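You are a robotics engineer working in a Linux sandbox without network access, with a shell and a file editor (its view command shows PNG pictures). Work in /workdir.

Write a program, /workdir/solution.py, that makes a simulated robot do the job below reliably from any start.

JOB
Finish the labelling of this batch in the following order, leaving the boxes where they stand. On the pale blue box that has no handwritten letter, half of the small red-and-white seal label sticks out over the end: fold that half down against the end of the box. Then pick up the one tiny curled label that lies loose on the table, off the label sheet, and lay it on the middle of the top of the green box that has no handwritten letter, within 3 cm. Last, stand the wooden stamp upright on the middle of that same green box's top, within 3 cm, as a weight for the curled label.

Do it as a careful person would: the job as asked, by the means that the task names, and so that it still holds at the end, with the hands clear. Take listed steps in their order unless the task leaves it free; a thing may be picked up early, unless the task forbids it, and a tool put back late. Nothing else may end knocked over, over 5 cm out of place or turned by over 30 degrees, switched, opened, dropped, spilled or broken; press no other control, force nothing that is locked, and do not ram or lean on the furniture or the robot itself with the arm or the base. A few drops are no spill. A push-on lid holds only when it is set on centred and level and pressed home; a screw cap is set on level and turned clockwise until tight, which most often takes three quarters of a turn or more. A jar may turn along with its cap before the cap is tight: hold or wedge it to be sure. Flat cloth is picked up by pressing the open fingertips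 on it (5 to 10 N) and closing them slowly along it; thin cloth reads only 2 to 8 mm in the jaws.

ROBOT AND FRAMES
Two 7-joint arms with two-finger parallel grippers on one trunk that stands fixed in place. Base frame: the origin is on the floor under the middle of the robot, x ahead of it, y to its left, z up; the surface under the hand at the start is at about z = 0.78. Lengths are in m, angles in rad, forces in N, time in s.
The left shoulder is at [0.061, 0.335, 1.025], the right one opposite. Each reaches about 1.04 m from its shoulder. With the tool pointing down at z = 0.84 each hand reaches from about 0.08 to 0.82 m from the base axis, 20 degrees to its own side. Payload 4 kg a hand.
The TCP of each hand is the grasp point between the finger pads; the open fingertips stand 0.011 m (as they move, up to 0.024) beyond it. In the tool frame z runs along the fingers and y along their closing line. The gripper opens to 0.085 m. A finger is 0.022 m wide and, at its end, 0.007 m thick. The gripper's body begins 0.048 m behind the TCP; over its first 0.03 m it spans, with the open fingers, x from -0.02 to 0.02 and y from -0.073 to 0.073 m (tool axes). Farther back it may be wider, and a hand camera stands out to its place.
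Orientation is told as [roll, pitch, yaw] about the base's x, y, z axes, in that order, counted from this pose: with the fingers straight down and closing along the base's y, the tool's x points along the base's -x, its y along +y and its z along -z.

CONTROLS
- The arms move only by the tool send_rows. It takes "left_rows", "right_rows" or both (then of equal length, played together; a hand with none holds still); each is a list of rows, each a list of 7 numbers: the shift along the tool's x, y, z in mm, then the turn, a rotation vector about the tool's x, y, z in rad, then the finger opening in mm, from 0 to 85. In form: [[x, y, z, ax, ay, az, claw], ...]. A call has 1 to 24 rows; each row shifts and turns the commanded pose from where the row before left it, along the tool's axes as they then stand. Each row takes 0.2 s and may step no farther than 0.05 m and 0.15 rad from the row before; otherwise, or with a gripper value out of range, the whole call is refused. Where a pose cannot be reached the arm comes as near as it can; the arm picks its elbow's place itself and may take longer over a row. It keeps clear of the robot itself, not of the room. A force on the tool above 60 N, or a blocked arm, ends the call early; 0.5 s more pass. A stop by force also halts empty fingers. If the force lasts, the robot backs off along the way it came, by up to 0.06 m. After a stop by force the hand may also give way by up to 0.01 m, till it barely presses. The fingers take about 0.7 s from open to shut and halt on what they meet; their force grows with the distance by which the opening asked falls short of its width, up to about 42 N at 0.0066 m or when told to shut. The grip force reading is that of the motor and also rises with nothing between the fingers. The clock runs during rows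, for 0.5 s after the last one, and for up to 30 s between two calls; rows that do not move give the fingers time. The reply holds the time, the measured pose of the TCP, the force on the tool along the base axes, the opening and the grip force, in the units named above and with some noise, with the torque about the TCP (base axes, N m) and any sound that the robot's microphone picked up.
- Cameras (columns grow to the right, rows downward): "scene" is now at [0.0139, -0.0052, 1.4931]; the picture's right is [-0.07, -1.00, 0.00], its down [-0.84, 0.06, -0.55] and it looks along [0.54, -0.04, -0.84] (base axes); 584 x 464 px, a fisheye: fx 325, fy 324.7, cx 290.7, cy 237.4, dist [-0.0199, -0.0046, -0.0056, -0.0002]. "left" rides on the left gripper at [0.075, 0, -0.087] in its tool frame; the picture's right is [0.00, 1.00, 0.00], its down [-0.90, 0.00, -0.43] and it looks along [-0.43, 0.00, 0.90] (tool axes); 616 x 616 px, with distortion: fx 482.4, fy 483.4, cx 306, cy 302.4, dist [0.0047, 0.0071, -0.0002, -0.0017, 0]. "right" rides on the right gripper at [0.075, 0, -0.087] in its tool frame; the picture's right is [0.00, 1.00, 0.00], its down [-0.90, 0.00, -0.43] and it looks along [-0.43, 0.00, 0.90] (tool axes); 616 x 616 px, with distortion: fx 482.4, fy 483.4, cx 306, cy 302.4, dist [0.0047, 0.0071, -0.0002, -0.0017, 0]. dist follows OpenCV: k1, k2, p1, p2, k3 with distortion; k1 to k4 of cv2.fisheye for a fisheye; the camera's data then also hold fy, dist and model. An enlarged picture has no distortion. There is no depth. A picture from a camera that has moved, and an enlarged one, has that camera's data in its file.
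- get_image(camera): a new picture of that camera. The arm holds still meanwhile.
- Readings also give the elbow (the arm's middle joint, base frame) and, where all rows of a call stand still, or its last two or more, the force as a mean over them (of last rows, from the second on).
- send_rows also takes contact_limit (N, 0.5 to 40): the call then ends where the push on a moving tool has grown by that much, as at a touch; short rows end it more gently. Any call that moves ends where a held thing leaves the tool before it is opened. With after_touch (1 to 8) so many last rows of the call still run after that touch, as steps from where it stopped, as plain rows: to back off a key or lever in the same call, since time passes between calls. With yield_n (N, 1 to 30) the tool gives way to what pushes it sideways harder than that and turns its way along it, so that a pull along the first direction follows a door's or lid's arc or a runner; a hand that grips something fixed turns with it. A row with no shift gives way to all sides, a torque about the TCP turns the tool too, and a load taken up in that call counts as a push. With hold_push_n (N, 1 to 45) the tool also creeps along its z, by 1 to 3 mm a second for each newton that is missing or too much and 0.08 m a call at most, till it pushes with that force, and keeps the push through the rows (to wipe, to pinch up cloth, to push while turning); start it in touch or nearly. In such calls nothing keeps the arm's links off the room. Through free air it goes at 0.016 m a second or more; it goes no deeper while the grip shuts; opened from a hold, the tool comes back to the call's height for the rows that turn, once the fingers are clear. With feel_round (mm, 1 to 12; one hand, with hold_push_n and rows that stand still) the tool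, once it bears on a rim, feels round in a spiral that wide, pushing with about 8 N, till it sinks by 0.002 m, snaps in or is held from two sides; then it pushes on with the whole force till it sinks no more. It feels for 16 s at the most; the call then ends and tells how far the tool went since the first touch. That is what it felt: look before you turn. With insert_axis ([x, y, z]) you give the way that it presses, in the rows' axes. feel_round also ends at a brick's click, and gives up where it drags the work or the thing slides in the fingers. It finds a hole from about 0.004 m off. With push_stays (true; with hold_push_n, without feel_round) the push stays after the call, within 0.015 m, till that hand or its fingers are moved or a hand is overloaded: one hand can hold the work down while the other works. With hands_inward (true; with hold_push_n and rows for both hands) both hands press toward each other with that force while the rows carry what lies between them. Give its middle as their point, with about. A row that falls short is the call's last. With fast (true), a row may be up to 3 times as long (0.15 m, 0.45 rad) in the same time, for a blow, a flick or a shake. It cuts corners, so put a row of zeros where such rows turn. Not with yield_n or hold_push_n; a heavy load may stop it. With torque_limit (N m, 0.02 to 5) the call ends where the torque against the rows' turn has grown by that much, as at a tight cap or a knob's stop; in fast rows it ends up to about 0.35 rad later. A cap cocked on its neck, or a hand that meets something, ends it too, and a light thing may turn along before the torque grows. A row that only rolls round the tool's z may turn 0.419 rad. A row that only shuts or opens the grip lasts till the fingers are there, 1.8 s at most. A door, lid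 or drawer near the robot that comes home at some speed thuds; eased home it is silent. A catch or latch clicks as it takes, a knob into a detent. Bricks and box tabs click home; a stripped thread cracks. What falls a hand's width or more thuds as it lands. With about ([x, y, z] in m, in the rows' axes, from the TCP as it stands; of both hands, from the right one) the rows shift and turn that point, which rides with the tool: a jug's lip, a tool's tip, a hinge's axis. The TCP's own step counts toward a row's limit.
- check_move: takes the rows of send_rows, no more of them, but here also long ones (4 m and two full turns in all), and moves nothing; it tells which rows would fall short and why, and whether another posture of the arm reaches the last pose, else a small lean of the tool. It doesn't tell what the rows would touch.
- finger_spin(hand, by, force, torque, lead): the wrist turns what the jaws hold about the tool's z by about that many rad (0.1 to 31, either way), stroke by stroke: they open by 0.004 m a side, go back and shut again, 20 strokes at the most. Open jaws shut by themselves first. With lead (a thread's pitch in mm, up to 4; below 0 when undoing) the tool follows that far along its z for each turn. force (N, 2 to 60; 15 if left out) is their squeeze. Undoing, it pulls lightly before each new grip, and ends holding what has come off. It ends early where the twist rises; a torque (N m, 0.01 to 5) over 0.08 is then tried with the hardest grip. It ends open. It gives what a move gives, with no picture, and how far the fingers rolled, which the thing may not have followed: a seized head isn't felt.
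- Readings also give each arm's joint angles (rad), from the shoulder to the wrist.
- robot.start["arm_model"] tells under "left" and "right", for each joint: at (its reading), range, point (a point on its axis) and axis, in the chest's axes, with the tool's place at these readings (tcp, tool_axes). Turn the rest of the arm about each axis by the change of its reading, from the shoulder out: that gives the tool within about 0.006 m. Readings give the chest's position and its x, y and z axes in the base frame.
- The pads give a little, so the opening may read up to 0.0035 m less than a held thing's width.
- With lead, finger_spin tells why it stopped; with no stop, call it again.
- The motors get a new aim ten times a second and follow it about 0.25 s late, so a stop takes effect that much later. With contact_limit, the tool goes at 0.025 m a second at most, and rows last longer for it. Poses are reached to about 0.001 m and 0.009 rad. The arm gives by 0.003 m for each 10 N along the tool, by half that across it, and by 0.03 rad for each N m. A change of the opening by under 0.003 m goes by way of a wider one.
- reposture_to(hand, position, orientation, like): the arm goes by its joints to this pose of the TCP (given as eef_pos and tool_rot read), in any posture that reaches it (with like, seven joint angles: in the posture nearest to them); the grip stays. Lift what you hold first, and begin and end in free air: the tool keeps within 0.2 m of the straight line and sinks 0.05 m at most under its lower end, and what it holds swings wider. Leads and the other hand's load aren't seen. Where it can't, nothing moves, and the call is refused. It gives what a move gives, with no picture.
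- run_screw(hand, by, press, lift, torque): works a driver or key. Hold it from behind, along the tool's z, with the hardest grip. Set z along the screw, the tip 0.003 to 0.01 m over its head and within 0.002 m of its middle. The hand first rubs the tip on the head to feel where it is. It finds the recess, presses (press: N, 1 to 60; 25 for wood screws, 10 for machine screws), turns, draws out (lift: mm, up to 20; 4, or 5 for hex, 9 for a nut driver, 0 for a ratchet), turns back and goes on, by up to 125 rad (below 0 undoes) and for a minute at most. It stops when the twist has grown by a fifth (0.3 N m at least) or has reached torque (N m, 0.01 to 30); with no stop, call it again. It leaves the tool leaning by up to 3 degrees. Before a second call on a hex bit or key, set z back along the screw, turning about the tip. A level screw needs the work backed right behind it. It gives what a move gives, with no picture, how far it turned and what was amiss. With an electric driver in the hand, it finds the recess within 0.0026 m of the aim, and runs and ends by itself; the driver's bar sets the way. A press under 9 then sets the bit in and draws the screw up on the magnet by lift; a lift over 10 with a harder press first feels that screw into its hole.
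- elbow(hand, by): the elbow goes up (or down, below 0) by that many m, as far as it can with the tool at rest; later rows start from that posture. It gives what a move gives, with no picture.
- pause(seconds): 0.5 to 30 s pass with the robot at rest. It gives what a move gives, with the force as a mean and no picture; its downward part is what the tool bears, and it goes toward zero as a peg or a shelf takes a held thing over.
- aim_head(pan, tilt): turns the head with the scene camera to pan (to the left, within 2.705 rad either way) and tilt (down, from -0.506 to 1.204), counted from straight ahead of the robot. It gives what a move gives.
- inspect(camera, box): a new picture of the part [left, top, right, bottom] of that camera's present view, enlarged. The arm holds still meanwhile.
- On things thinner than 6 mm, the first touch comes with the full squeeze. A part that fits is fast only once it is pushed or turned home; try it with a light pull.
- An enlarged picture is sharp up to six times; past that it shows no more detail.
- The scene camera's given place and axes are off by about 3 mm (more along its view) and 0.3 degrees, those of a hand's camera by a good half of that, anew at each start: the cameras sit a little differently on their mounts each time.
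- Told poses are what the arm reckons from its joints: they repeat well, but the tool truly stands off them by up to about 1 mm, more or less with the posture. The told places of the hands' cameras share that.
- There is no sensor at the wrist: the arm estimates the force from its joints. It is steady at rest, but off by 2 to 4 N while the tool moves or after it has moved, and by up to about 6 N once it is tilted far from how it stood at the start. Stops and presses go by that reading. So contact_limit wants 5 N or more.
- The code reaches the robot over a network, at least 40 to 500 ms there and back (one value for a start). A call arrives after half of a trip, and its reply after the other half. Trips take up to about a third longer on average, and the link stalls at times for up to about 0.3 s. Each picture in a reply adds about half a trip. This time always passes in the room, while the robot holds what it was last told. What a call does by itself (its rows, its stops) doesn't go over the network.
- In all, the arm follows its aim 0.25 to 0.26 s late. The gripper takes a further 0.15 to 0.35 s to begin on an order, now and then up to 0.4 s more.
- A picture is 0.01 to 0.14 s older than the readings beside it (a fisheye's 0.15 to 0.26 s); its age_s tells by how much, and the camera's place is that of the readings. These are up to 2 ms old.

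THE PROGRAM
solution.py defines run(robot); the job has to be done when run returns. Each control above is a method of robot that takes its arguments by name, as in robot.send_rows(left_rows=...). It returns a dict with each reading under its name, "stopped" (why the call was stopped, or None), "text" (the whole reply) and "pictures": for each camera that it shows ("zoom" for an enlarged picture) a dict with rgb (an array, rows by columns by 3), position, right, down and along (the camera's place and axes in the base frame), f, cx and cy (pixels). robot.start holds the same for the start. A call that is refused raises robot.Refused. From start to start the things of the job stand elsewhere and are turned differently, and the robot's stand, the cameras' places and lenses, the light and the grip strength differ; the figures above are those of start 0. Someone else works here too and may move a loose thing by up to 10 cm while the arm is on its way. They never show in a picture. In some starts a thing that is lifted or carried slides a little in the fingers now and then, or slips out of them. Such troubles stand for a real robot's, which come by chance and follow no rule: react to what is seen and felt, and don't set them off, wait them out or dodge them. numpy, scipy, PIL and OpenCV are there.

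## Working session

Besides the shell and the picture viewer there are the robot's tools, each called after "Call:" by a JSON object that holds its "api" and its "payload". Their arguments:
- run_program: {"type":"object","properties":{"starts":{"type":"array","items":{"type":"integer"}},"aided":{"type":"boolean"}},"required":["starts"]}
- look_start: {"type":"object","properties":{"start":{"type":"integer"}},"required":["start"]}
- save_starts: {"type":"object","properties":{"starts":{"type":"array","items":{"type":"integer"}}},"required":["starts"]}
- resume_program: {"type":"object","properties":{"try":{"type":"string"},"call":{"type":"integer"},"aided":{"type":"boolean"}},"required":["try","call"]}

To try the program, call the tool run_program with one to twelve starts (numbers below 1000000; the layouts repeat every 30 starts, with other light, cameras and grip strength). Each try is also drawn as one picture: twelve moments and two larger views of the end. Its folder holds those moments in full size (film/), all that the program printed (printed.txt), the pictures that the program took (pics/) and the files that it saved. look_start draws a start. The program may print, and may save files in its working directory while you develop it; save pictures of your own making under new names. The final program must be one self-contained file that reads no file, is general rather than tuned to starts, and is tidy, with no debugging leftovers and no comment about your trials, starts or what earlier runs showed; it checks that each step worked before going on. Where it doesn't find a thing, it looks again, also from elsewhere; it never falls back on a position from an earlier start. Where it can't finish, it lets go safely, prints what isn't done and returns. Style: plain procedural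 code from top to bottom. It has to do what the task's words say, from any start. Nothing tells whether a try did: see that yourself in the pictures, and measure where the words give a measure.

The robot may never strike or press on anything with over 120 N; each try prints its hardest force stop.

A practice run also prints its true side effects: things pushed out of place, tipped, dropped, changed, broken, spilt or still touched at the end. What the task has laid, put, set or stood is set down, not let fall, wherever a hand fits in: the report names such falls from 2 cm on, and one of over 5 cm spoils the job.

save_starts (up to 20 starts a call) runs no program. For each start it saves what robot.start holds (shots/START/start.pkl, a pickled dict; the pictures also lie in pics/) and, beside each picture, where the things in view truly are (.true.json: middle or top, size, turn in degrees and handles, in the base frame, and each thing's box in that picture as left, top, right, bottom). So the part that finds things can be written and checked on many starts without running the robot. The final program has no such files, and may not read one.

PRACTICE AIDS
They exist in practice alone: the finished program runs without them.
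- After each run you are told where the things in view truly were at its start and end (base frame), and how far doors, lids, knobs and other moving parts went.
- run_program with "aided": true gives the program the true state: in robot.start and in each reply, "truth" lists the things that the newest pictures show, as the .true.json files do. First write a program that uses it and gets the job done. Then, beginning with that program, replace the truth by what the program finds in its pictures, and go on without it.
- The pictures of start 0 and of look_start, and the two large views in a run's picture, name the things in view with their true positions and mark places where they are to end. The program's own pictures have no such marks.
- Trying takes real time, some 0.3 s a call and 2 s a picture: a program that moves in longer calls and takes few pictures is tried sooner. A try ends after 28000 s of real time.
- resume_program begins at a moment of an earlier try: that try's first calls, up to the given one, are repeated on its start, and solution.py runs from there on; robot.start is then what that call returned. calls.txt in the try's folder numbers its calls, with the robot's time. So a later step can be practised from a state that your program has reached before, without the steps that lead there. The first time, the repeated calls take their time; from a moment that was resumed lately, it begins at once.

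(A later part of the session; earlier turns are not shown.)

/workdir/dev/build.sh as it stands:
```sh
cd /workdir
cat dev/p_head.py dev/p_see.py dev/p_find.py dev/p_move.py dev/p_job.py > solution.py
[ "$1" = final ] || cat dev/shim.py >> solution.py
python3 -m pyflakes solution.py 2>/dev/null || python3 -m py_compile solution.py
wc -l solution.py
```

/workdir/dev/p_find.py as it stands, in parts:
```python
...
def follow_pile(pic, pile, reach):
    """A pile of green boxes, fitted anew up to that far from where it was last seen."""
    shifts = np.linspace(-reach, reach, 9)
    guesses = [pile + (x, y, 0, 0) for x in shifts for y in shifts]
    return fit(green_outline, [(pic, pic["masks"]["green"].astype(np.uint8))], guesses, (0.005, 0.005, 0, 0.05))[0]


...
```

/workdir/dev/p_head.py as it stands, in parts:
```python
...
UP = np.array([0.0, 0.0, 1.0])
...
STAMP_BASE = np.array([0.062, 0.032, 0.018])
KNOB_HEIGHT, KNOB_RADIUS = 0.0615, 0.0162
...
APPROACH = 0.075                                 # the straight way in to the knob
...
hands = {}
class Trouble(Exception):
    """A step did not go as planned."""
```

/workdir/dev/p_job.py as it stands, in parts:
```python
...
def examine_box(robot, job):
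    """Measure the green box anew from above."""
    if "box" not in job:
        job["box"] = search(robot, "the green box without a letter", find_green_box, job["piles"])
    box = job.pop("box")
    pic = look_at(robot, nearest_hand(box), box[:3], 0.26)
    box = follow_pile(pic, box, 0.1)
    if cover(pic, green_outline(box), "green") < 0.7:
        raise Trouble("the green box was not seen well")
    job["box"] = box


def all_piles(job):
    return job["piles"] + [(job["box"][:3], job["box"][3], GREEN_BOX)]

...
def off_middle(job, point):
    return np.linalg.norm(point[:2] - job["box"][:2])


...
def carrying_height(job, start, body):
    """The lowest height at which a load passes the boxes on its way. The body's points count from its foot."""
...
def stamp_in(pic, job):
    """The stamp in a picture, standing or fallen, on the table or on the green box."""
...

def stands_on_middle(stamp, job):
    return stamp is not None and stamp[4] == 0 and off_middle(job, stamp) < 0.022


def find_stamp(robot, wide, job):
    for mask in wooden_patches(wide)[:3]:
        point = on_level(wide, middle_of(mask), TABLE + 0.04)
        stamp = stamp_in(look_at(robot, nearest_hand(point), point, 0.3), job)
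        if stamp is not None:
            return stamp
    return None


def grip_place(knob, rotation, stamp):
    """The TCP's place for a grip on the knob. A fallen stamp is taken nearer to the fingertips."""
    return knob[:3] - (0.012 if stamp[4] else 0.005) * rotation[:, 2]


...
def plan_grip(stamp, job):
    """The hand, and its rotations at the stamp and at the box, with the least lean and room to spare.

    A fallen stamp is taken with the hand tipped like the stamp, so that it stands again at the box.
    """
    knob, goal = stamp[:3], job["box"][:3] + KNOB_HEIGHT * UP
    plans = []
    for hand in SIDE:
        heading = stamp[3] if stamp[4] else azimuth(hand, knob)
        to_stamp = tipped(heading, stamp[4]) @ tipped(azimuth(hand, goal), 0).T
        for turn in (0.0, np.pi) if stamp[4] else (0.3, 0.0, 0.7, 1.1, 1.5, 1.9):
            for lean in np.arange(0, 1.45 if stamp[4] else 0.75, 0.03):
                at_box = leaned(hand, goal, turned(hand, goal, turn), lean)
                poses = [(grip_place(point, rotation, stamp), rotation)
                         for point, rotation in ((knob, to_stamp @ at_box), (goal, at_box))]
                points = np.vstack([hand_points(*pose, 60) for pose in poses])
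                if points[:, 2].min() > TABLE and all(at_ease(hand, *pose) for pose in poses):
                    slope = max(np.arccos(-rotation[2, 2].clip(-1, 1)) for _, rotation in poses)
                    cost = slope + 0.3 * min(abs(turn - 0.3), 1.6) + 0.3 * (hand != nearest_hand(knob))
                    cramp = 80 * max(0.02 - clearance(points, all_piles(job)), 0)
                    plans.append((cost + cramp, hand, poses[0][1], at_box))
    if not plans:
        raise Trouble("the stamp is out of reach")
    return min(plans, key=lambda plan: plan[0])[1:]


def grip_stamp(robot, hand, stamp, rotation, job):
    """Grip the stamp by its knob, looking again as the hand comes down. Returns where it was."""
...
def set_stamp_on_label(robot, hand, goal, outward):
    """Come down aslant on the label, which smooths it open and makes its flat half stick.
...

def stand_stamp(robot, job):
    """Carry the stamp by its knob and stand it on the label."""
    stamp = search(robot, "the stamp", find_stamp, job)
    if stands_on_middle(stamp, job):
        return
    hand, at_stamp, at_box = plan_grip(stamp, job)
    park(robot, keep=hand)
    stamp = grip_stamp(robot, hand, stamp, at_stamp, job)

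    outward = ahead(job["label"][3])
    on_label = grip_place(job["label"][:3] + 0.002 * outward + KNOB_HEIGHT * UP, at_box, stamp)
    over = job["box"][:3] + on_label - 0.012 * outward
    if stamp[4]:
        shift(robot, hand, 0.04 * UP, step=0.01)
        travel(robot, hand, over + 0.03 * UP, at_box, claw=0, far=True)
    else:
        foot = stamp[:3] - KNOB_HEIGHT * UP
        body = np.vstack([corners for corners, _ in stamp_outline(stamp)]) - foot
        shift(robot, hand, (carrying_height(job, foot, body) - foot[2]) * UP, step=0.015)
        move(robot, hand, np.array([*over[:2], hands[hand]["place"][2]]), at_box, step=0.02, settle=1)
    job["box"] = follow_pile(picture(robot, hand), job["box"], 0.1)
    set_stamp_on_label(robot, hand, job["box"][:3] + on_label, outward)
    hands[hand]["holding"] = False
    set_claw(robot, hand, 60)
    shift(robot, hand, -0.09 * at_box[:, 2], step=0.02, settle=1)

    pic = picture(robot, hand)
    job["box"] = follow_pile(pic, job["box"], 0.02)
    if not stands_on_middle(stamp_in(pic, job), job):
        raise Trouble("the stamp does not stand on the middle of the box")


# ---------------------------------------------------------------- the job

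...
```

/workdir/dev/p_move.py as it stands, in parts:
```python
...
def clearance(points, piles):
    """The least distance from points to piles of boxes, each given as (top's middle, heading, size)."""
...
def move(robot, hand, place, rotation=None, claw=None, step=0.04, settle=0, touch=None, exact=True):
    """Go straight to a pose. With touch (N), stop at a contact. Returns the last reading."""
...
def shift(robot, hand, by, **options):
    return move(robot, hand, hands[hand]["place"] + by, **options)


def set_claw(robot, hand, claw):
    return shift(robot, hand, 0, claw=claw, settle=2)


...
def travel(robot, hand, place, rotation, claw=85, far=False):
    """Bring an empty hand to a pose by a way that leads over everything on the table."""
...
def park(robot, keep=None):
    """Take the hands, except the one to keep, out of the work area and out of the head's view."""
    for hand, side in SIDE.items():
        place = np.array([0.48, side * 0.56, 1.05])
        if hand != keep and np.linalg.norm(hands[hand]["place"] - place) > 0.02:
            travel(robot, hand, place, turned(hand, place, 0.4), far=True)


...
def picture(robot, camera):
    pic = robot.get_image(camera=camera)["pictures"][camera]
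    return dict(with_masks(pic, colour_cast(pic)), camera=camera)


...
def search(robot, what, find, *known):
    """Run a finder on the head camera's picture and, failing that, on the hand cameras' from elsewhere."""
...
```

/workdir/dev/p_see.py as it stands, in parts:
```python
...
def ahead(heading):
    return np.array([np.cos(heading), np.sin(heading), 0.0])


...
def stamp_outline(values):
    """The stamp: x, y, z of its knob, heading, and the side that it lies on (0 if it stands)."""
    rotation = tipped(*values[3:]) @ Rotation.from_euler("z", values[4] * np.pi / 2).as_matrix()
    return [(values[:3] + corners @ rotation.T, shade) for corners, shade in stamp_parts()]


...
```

```bash
cd /workdir && grep -n "PRINT" runs/032_start9/log.txt; n=$(grep -n "does not stand" runs/032_start9/log.txt | cut -d: -f1); sed -n "$((n-24)),$((n+3))p" runs/032_start9/log.txt | cut -c1-210; echo; grep " [lr] \[\|PRINT\|plan_grip" runs/032_start2/log.txt | sed 's/F \[[^]]*\]//' | sed -n 11,62p | cut -c1-150
```

```text
18:PRINT TIP 0.5863502433765895 [ 0.5554 -0.0383] False
73:PRINT LIES [ 0.5357 -0.0878  0.7962  2.3324  3.    ]
145:PRINT Trouble in stand_stamp: the stamp does not stand on the middle of the box.
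158:PRINT RESULT True
77 137.4 move<grip_stamp<stand_stamp l [0.5732, -0.0223, 0.8421] [0.0, 0.487, 0.623] F [-0.2, 0.3, -0.7] w 0.0604 J [0.3, 1.2, -0.5, 0.7, 0.0, 1.5, 2.0] 
78 None get_image picture<grip_stamp<stand_stamp {'camera': 'left'}
   = measure_stamp (array([ 0.5367, -0.0464,  0.8415,  0.5904,  0.    ]), np.float64(0.6879949815729632))
   = measure_stamp (array([ 0.553 , -0.0364,  0.7962,  0.6052,  3.    ]), np.float64(0.8807393517278328))
   = measure_stamp (array([ 0.5341, -0.0496,  0.877 ,  3.5664,  0.    ]), np.float64(0.5631344675310966))
   = measure_stamp (array([ 0.5595, -0.0356,  0.8317,  0.4768,  3.    ]), np.float64(0.6685482002569557))
79 140.7 move<grip_stamp<stand_stamp l [0.5579, -0.0328, 0.8064] [0.002, 0.487, 0.623] F [-3.2, 1.6, -0.9] w 0.0604 J [0.3, 1.2, -0.5, 0.8, -0.0, 1.4, 2.0] 
80 None get_image picture<grip_stamp<stand_stamp {'camera': 'left'}
   = cover 0.9414869206057824
81 142.6 move<shift<set_claw l [0.558, -0.0328, 0.8069] [0.0, 0.487, 0.623] F [-2.5, 1.1, -0.8] w 0.0312 J [0.3, 1.2, -0.5, 0.8, -0.0, 1.4, 2.0] 
82 144.1 move<shift<stand_stamp l [0.5578, -0.0331, 0.8473] [0.0, 0.487, 0.623] F [0.3, 1.6, -2.8] w 0.0312 J [0.3, 1.1, -0.5, 0.8, -0.0, 1.5, 2.0] 
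83 145.7 move<travel<stand_stamp l [0.5211, -0.0157, 1.0302] [0.0, 0.485, 0.625] F [-0.2, -0.2, -1.3] w 0.0312 J [0.3, 0.9, -0.5, 0.7, -0.1, 1.8, 1.9] 
84 reposture_to REFUSED it found no way there; nothing moved
85 149.9 move<travel<stand_stamp l [0.6949, 0.1354, 0.9416] [-0.002, -1.084, -0.302] F [0.3, 0.3, -0.1] w 0.0312 J [0.8, 0.7, 0.8, 2.1, 0.5, -0.7, 2.4] 
86 150.8 move<travel<stand_stamp l [0.6944, 0.1355, 0.9125] [-0.002, -1.082, -0.3] F [1.4, 1.4, -0.1] w 0.0312 J [0.8, 0.8, 0.8, 2.1, 0.4, -0.8, 2.4] 
87 None get_image picture<stand_stamp {'camera': 'left'}
   = follow_pile [0.7082 0.1332 0.8155 4.6791]
88 152.6 move<set_stamp_on_label<stand_stamp l [0.688, 0.1358, 0.898] [-0.004, -1.082, -0.298] F [0.7, 1.3, -0.8] w 0.0312 J [0.8, 0.9, 0.8, 2.1, 0.4, -0.9, 2.4] 
89 154.4 move<set_stamp_on_label<stand_stamp l [0.7009, 0.1365, 0.8853] [-0.004, -1.082, -0.298] F [0.5, 1.0, -0.3] w 0.0312 J [0.8, 0.9, 0.8, 2.1, 0.4, -0.9, 2.4] 
90 156.2 move<shift<press_stamp l [0.7013, 0.136, 0.8806] [0.004, -1.087, -0.306] F [1.0, 0.3, 0.7] w 0.0312 J [0.8, 0.9, 0.8, 2.1, 0.4, -0.9, 2.4] stopped in row 6 (left hand): the force on the tool changed by
91 157.9 move<shift<set_claw l [0.7002, 0.1361, 0.8809] [-0.002, -1.079, -0.3] F [-0.3, -1.2, -1.1] w 0.0604 J [0.8, 0.9, 0.8, 2.1, 0.4, -0.9, 2.4] 
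92 159.7 move<shift<stand_stamp l [0.6243, 0.1597, 0.9232] [-0.002, -1.079, -0.3] F [0.8, 0.9, -1.4] w 0.0604 J [0.9, 0.7, 0.8, 2.3, 0.4, -0.9, 2.5] 
93 None get_image picture<stand_stamp {'camera': 'left'}
   = follow_pile [0.713  0.1316 0.8155 4.7317]
PRINT Trouble in stand_stamp: the stamp does not stand on the middle of the box.
94 161.1 move<shift<let_go l [0.5738, 0.1754, 0.9509] [-0.002, -1.079, -0.3] F [-0.7, -0.6, -0.9] w 0.0604 J [0.9, 0.6, 0.9, 2.5, 0.4, -0.9, 2.5] 
95 162.1 move<travel<park l [0.5739, 0.1757, 1.0298] [-0.002, -1.077, -0.302] F [0.7, -0.3, -1.4] w 0.0604 J [1.1, 0.3, 1.0, 2.4, 0.5, -0.6, 2.5] 
96 168.7 swing<travel<park l [0.4802, 0.5603, 1.0498] [-0.002, -0.005, 0.892] F [0.0, 0.9, 0.0] w 0.0604 J [-0.9, 0.5, -0.6, 1.3, 0.3, 1.4, 2.5] 

16 26.4 swing<travel<look_at r [0.6583, -0.0768, 1.0299] [0.019, -0.045, 0.026]  w 0.0852 J [0.3, 0.9, -0.6, 0.5, 0.5, 1.7, 2.6] 
17 27.4 move<travel<look_at r [0.6713, -0.0713, 1.0007] [0.019, -0.045, 0.024]  w 0.0852 J [0.3, 1.0, -0.6, 0.5, 0.5, 1.7, 2.6] 
   = plan_grip ('right', array([ 0.1638, -0.4852,  0.0333]))
19 30.1 move<travel<grip_stamp r [0.6962, -0.0854, 0.9402] [0.159, -0.487, 0.033]  w 0.0603 J [-0.1, 0.8, -0.9, 1.4, 1.0, 0.8, 2.2] 
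20 31.1 move<travel<grip_stamp r [0.6964, -0.0853, 0.9112] [0.161, -0.487, 0.033]  w 0.06 J [-0.1, 0.8, -0.8, 1.4, 1.0, 0.7, 2.1] 
22 34.5 move<grip_stamp<tip_over r [0.7132, -0.0782, 0.881] [0.161, -0.487, 0.033]  w 0.06 J [-0.0, 0.9, -0.8, 1.4, 1.1, 0.7, 2.1] 
24 38.2 move<grip_stamp<tip_over r [0.7317, -0.0707, 0.8458] [0.161, -0.487, 0.033]  w 0.06 J [-0.0, 1.0, -0.8, 1.3, 1.1, 0.7, 2.1] 
26 40.2 move<shift<set_claw r [0.7316, -0.0707, 0.846] [0.161, -0.487, 0.033]  w 0.0309 J [-0.0, 1.0, -0.8, 1.3, 1.1, 0.7, 2.1] 
27 41.2 move<shift<tip_over r [0.731, -0.0703, 0.9059] [0.161, -0.485, 0.033]  w 0.0303 J [-0.0, 0.9, -0.8, 1.3, 1.0, 0.8, 2.2] 
28 42.6 move<travel<tip_over r [0.7307, -0.0702, 1.0295] [0.161, -0.485, 0.035]  w 0.0303 J [-0.0, 0.8, -0.9, 1.1, 0.8, 1.1, 2.4] 
29 46.7 swing<travel<tip_over r [0.5448, 0.1004, 1.0303] [0.164, -0.485, -0.803]  w 0.0303 J [0.9, 0.8, -0.3, 0.9, 0.7, 1.5, 1.3] 
30 47.9 move<travel<tip_over r [0.5457, 0.1001, 0.9397] [0.164, -0.487, -0.803]  w 0.0 J [0.8, 0.8, -0.2, 1.1, 0.7, 1.3, 1.1]  heard: thud
31 48.7 move<travel<tip_over r [0.5455, 0.0999, 0.9392] [0.162, -0.485, -0.803]  w 0.0 J [0.8, 0.8, -0.2, 1.1, 0.7, 1.3, 1.1] stopped in row 1 (right 
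PRINT H stopped in row 1 (right hand): the held thing left the tool; the commanded pose is now the measured one
33 51.0 move<shift<let_go r [0.5191, 0.1132, 0.993] [0.164, -0.485, -0.803]  w 0.0 J [0.9, 0.8, -0.3, 1.0, 0.7, 1.4, 1.2] 
34 51.9 move<travel<park r [0.5192, 0.1129, 1.0309] [0.164, -0.484, -0.803]  w 0.0 J [0.9, 0.8, -0.3, 0.9, 0.7, 1.5, 1.2] 
35 57.1 swing<travel<park r [0.48, -0.5607, 1.0505] [0.004, 0.002, -0.895]  w 0.0 J [-0.9, 0.5, -0.6, 1.3, 0.2, 1.4, 2.5] 
36 59.1 move<travel<park r [0.4803, -0.5605, 1.0498] [0.004, 0.002, -0.895]  w 0.0852 J [-0.9, 0.5, -0.6, 1.3, 0.2, 1.4, 2.5] 
38 62.8 swing<travel<look_at l [0.4508, 0.0571, 1.0301] [-0.001, 0.0, -0.23]  w 0.0852 J [0.2, 0.5, -0.7, 1.4, 0.3, 1.4, 2.5] 
39 63.8 move<travel<look_at l [0.451, 0.0578, 1.0044] [-0.003, 0.0, -0.229]  w 0.0852 J [0.2, 0.5, -0.7, 1.4, 0.3, 1.3, 2.5] 
   = plan_grip ('left', array([-0.0089, -0.0287, -0.2758]))
41 66.0 move<travel<grip_stamp l [0.5005, 0.0494, 0.9396] [-0.011, -0.024, -0.277]  w 0.0603 J [0.2, 0.7, -0.7, 1.4, 0.4, 1.2, 2.5] 
42 67.0 move<travel<grip_stamp l [0.5011, 0.0493, 0.9214] [-0.01, -0.026, -0.276]  w 0.0603 J [0.2, 0.7, -0.6, 1.4, 0.4, 1.1, 2.5] 
44 70.4 move<grip_stamp<stand_stamp l [0.5015, 0.0493, 0.8862] [-0.01, -0.026, -0.276]  w 0.0603 J [0.2, 0.7, -0.6, 1.5, 0.5, 1.0, 2.5] 
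46 73.7 move<grip_stamp<stand_stamp l [0.5024, 0.0482, 0.8457] [-0.01, -0.026, -0.276]  w 0.0603 J [0.2, 0.8, -0.6, 1.5, 0.5, 1.0, 2.5] 
48 75.7 move<shift<set_claw l [0.5026, 0.048, 0.8462] [-0.011, -0.028, -0.276]  w 0.0312 J [0.2, 0.8, -0.6, 1.5, 0.5, 1.0, 2.5] 
49 77.1 move<shift<stand_stamp l [0.5025, 0.0486, 0.8968] [-0.01, -0.026, -0.276]  w 0.0312 J [0.2, 0.7, -0.6, 1.5, 0.4, 1.1, 2.5] 
50 79.4 move<stand_stamp l [0.6102, 0.1209, 0.8972] [-0.01, -0.027, -0.098]  w 0.0 J [0.1, 0.8, -0.6, 1.2, 0.4, 1.2, 2.6] stopped in row 9 (left hand)
PRINT Trouble in stand_stamp: stopped in row 9 (left hand): the held thing left the tool; the commanded pose is now the measured one.
52 81.9 move<shift<let_go l [0.6077, 0.1203, 0.9573] [-0.014, -0.026, -0.1]  w 0.0 J [0.1, 0.8, -0.6, 1.1, 0.4, 1.3, 2.6] 
53 82.9 move<travel<park l [0.6083, 0.1207, 1.0308] [-0.014, -0.028, -0.099]  w 0.0 J [0.1, 0.7, -0.6, 0.9, 0.4, 1.5, 2.7] 
54 86.2 swing<travel<park l [0.48, 0.5605, 1.0502] [0.0, 0.003, 0.89]  w 0.0 J [-0.8, 0.5, -0.6, 1.3, 0.2, 1.4, 2.6] 
55 88.2 move<travel<park l [0.4803, 0.5601, 1.0501] [0.0, 0.003, 0.89]  w 0.0852 J [-0.8, 0.5, -0.6, 1.3, 0.2, 1.4, 2.6] 
57 91.8 swing<travel<look_at l [0.5131, 0.0862, 1.0301] [0.005, 0.002, -0.117]  w 0.0852 J [0.2, 0.6, -0.6, 1.2, 0.3, 1.4, 2.5] 
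58 92.8 move<travel<look_at l [0.5128, 0.0868, 1.0036] [0.006, 0.002, -0.115]  w 0.0852 J [0.2, 0.6, -0.6, 1.3, 0.3, 1.4, 2.5] 
   = plan_grip ('left', array([-0.0089, -0.0287, -0.1612]))
60 95.0 move<travel<grip_stamp l [0.5654, 0.0843, 0.9395] [-0.012, -0.026, -0.162]  w 0.0603 J [0.2, 0.7, -0.6, 1.2, 0.4, 1.2, 2.6] 
61 96.0 move<travel<grip_stamp l [0.5655, 0.0842, 0.9213] [-0.012, -0.03, -0.161]  w 0.0603 J [0.2, 0.7, -0.6, 1.3, 0.4, 1.2, 2.6] 
63 99.4 move<grip_stamp<stand_stamp l [0.5673, 0.0849, 0.8863] [-0.012, -0.028, -0.161]  w 0.0603 J [0.2, 0.8, -0.5, 1.3, 0.4, 1.1, 2.6] 
65 102.7 move<grip_stamp<stand_stamp l [0.5674, 0.0838, 0.8461] [-0.012, -0.028, -0.161]  w 0.0603 J [0.2, 0.8, -0.5, 1.4, 0.4, 1.0, 2.5] 
67 104.8 move<shift<set_claw l [0.5675, 0.0837, 0.8465] [-0.014, -0.028, -0.16]  w 0.0312 J [0.2, 0.8, -0.5, 1.4, 0.4, 1.0, 2.5] 
68 106.2 move<shift<stand_stamp l [0.5678, 0.0846, 0.897] [-0.014, -0.03, -0.16]  w 0.0312 J [0.2, 0.8, -0.5, 1.3, 0.4, 1.1, 2.6] 
69 108.9 move<stand_stamp l [0.7061, 0.184, 0.8965] [-0.012, -0.026, 0.07]  w 0.0312 J [0.1, 1.0, -0.5, 0.8, 0.4, 1.4, 2.7] 
71 110.1 move<set_stamp_on_label<stand_stamp l [0.706, 0.1839, 0.8969] [-0.012, -0.026, 0.07]  w 0.0312 J [0.1, 1.0, -0.5, 0.8, 0.4, 1.4, 2.7] 
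72 111.9 move<set_stamp_on_label<stand_stamp l [0.7167, 0.1841, 0.8831] [-0.012, -0.026, 0.07]  w 0.0312 J [0.1, 1.0, -0.4, 0.7, 0.4, 1.4, 2.7] 
73 113.4 move<shift<press_stamp l [0.717, 0.1841, 0.8821] [-0.012, -0.026, 0.07]  w 0.0312 J [0.1, 1.0, -0.4, 0.7, 0.4, 1.4, 2.7] stopped in row 5 (le
74 115.0 move<shift<set_claw l [0.717, 0.1841, 0.8821] [-0.012, -0.026, 0.07]  w 0.0603 J [0.1, 1.0, -0.4, 0.7, 0.4, 1.4, 2.7] 
75 116.8 move<shift<stand_stamp l [0.714, 0.1843, 0.9718] [-0.012, -0.026, 0.07]  w 0.0603 J [0.1, 1.0, -0.4, 0.5, 0.4, 1.6, 2.7] 
PRINT RESULT True
77 118.8 move<travel<park l [0.6888, 0.1906, 1.0286] [-0.014, -0.028, 0.07]  w 0.0603 J [0.1, 0.9, -0.5, 0.5, 0.4, 1.7, 2.7] 
78 122.2 swing<travel<park l [0.4796, 0.5597, 1.0501] [0.002, -0.002, 0.897]  w 0.0603 J [-0.8, 0.5, -0.6, 1.3, 0.3, 1.4, 2.5] 
79 123.6 move<travel<park l [0.4798, 0.5596, 1.0502] [0.004, -0.003, 0.897]  w 0.0852 J [-0.8, 0.5, -0.6, 1.3, 0.3, 1.4, 2.5] 
```

View /workdir/runs/032_start9/film.png

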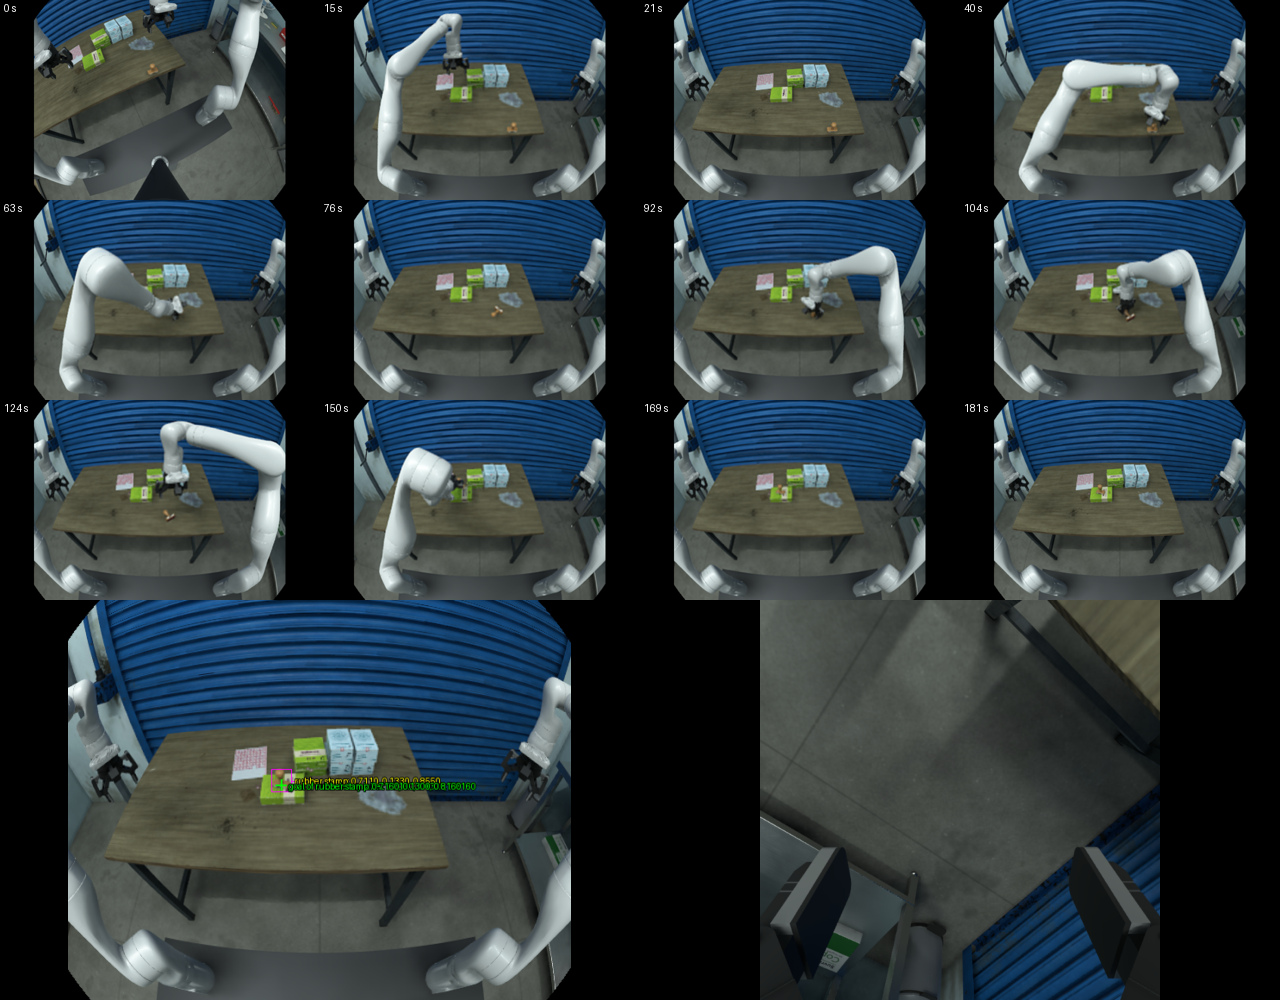

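```bash
cd /workdir && python3 - <<'E'
def sub(f,a,b,new):
    s=open(f).read(); i=s.index(a); j=s.index(b,i) if b else len(s)
    open(f,'w').write(s[:i]+new+s[j:])
def rep(f,a,b):
    s=open(f).read(); assert s.count(a)==1,(f,a,s.count(a)); open(f,'w').write(s.replace(a,b))
f='dev/p_job.py'
rep(f,'np.arange(0, 1.45 if stamp[4] else 0.75, 0.03)','np.arange(0, 1.6 if stamp[4] else 0.75, 0.03)')
rep(f,'"""Measure the green box anew from above."""','"""Measure the green box anew from above. Returns the picture."""')
rep(f,'''    job["box"] = box


def all_piles''','''    job["box"] = box
    return pic


def all_piles''')
sub(f,'def stands_on_middle','def find_stamp','''def stands_on_label(stamp, job):
    """Whether the stamp stands upright on the middle of the box, with its sole over the label's place."""
    if stamp is None or stamp[4] or off_middle(job, stamp) > 0.022:
        return False
    label = job["box"][:3] + job["label"][:3]
    return clearance(label[None], [(stamp[:3], stamp[3], STAMP_BASE)]) < 0.001


''')
sub(f,'def stand_stamp','# ---------------------------------------------------------------- the job','''def stand_stamp(robot, job):
    """Carry the stamp by its knob and stand it on the label."""
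    if "box" not in job:
        examine_box(robot, job)
    stamp = search(robot, "the stamp", find_stamp, job)
    if stands_on_label(stamp, job):
        return
    hand, at_stamp, at_box = plan_grip(stamp, job)
    park(robot, keep=hand)
    stamp = grip_stamp(robot, hand, stamp, at_stamp, job)

    outward = ahead(job["label"][3])
    on_label = grip_place(job["label"][:3] + 0.002 * outward + KNOB_HEIGHT * UP, at_box, stamp)
    over = job["box"][:3] + on_label - 0.012 * outward
    if stamp[4]:
        shift(robot, hand, 0.04 * UP, step=0.01)
        travel(robot, hand, over + 0.03 * UP, at_box, claw=0, far=True)
    else:
        foot = stamp[:3] - KNOB_HEIGHT * UP
        body = np.vstack([corners for corners, _ in stamp_outline(stamp)]) - foot
        shift(robot, hand, (carrying_height(job, foot, body) - foot[2]) * UP, step=0.015)
        move(robot, hand, np.array([*over[:2], hands[hand]["place"][2]]), at_box, step=0.02, settle=1)
        job["box"] = follow_pile(picture(robot, hand), job["box"], 0.1)
    set_stamp_on_label(robot, hand, job["box"][:3] + on_label, outward)
    hands[hand]["holding"] = False
    set_claw(robot, hand, 60)
    shift(robot, hand, -APPROACH * at_box[:, 2], step=0.02)

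    if not stands_on_label(stamp_in(examine_box(robot, job), job), job):
        raise Trouble("the stamp does not stand on the label, on the middle of the box")


''')
E
sh dev/build.sh; cat dev/summ.py
```

```text
1101 solution.py
import sys,re,glob,json,numpy as np
def nums(l): return [float(x) for x in re.findall(r'-?\d+\.?\d*(?:e-?\d+)?',l.replace('float64',''))]
for d in sorted(sum((glob.glob('runs/'+a+'*') for a in sys.argv[1:]),[])):
    n=int(d.split('start')[1]); L=open(d+'/log.txt').read().split('\n')
    T={}
    for f in glob.glob(f'shots/{n%30}/pics/*.true.json'):
        j=json.load(open(f)); T.update({t['name']:t for t in (j if isinstance(j,list) else j['things'])})
    g=lambda k:[nums(l) for l in L if l.startswith('   = '+k)]
    st=[v for v in g('measure_stamp') if v[2]<.79]; s0=T.get('rubber stamp',{}).get('centre',[0,0])
    lb=g('measure_label'); l0=T.get('curled stray label',{}).get('centre',[0,0])
    w=[float(re.search(r' w (\S+)',l).group(1)) for l in L if re.search(r'move<(shift<)?stand_stamp',l)]
    J=np.array([eval(re.search(r'J (\[.*?\])',l).group(1)) for l in L if ' J [' in l])
    plan=[l for l in L if 'plan_grip' in l]
    print(d[5:],'seal q',[round(v[-1],2) for v in g('measure_seal')],'slope',[round(v[4],2) for v in g('measure_seal')[-2:]],'ink',[round(v[0]*1e6) for v in g('seal_box_ink')+g('green_box_ink')],'cov',round(min(v[0] for v in g('cover')),2) if g('cover') else None,
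      'lab q',[round(v[-1],2) for v in lb],'dl',np.round((np.array(lb[0][:2])-l0[:2])*1000) if lb else None,'st q',[round(v[-1],2) for v in st+g('measure_stamp')[-1:]],'ds',[np.round((np.array(v[:2])-s0[:2])*1000).tolist() for v in st[-1:]],
      'Jmax',np.abs(J).max(0)[[0,2,3,5,6]].tolist(),[(p.split("'")[1][0],round(nums(p)[1],2)) for p in plan])
    for l in L:
        if 'PRINT Tr' in l or 'PRINT N' in l or 'PRINT W' in l or 'REFUSED' in l: print('     ',l[:200])
```

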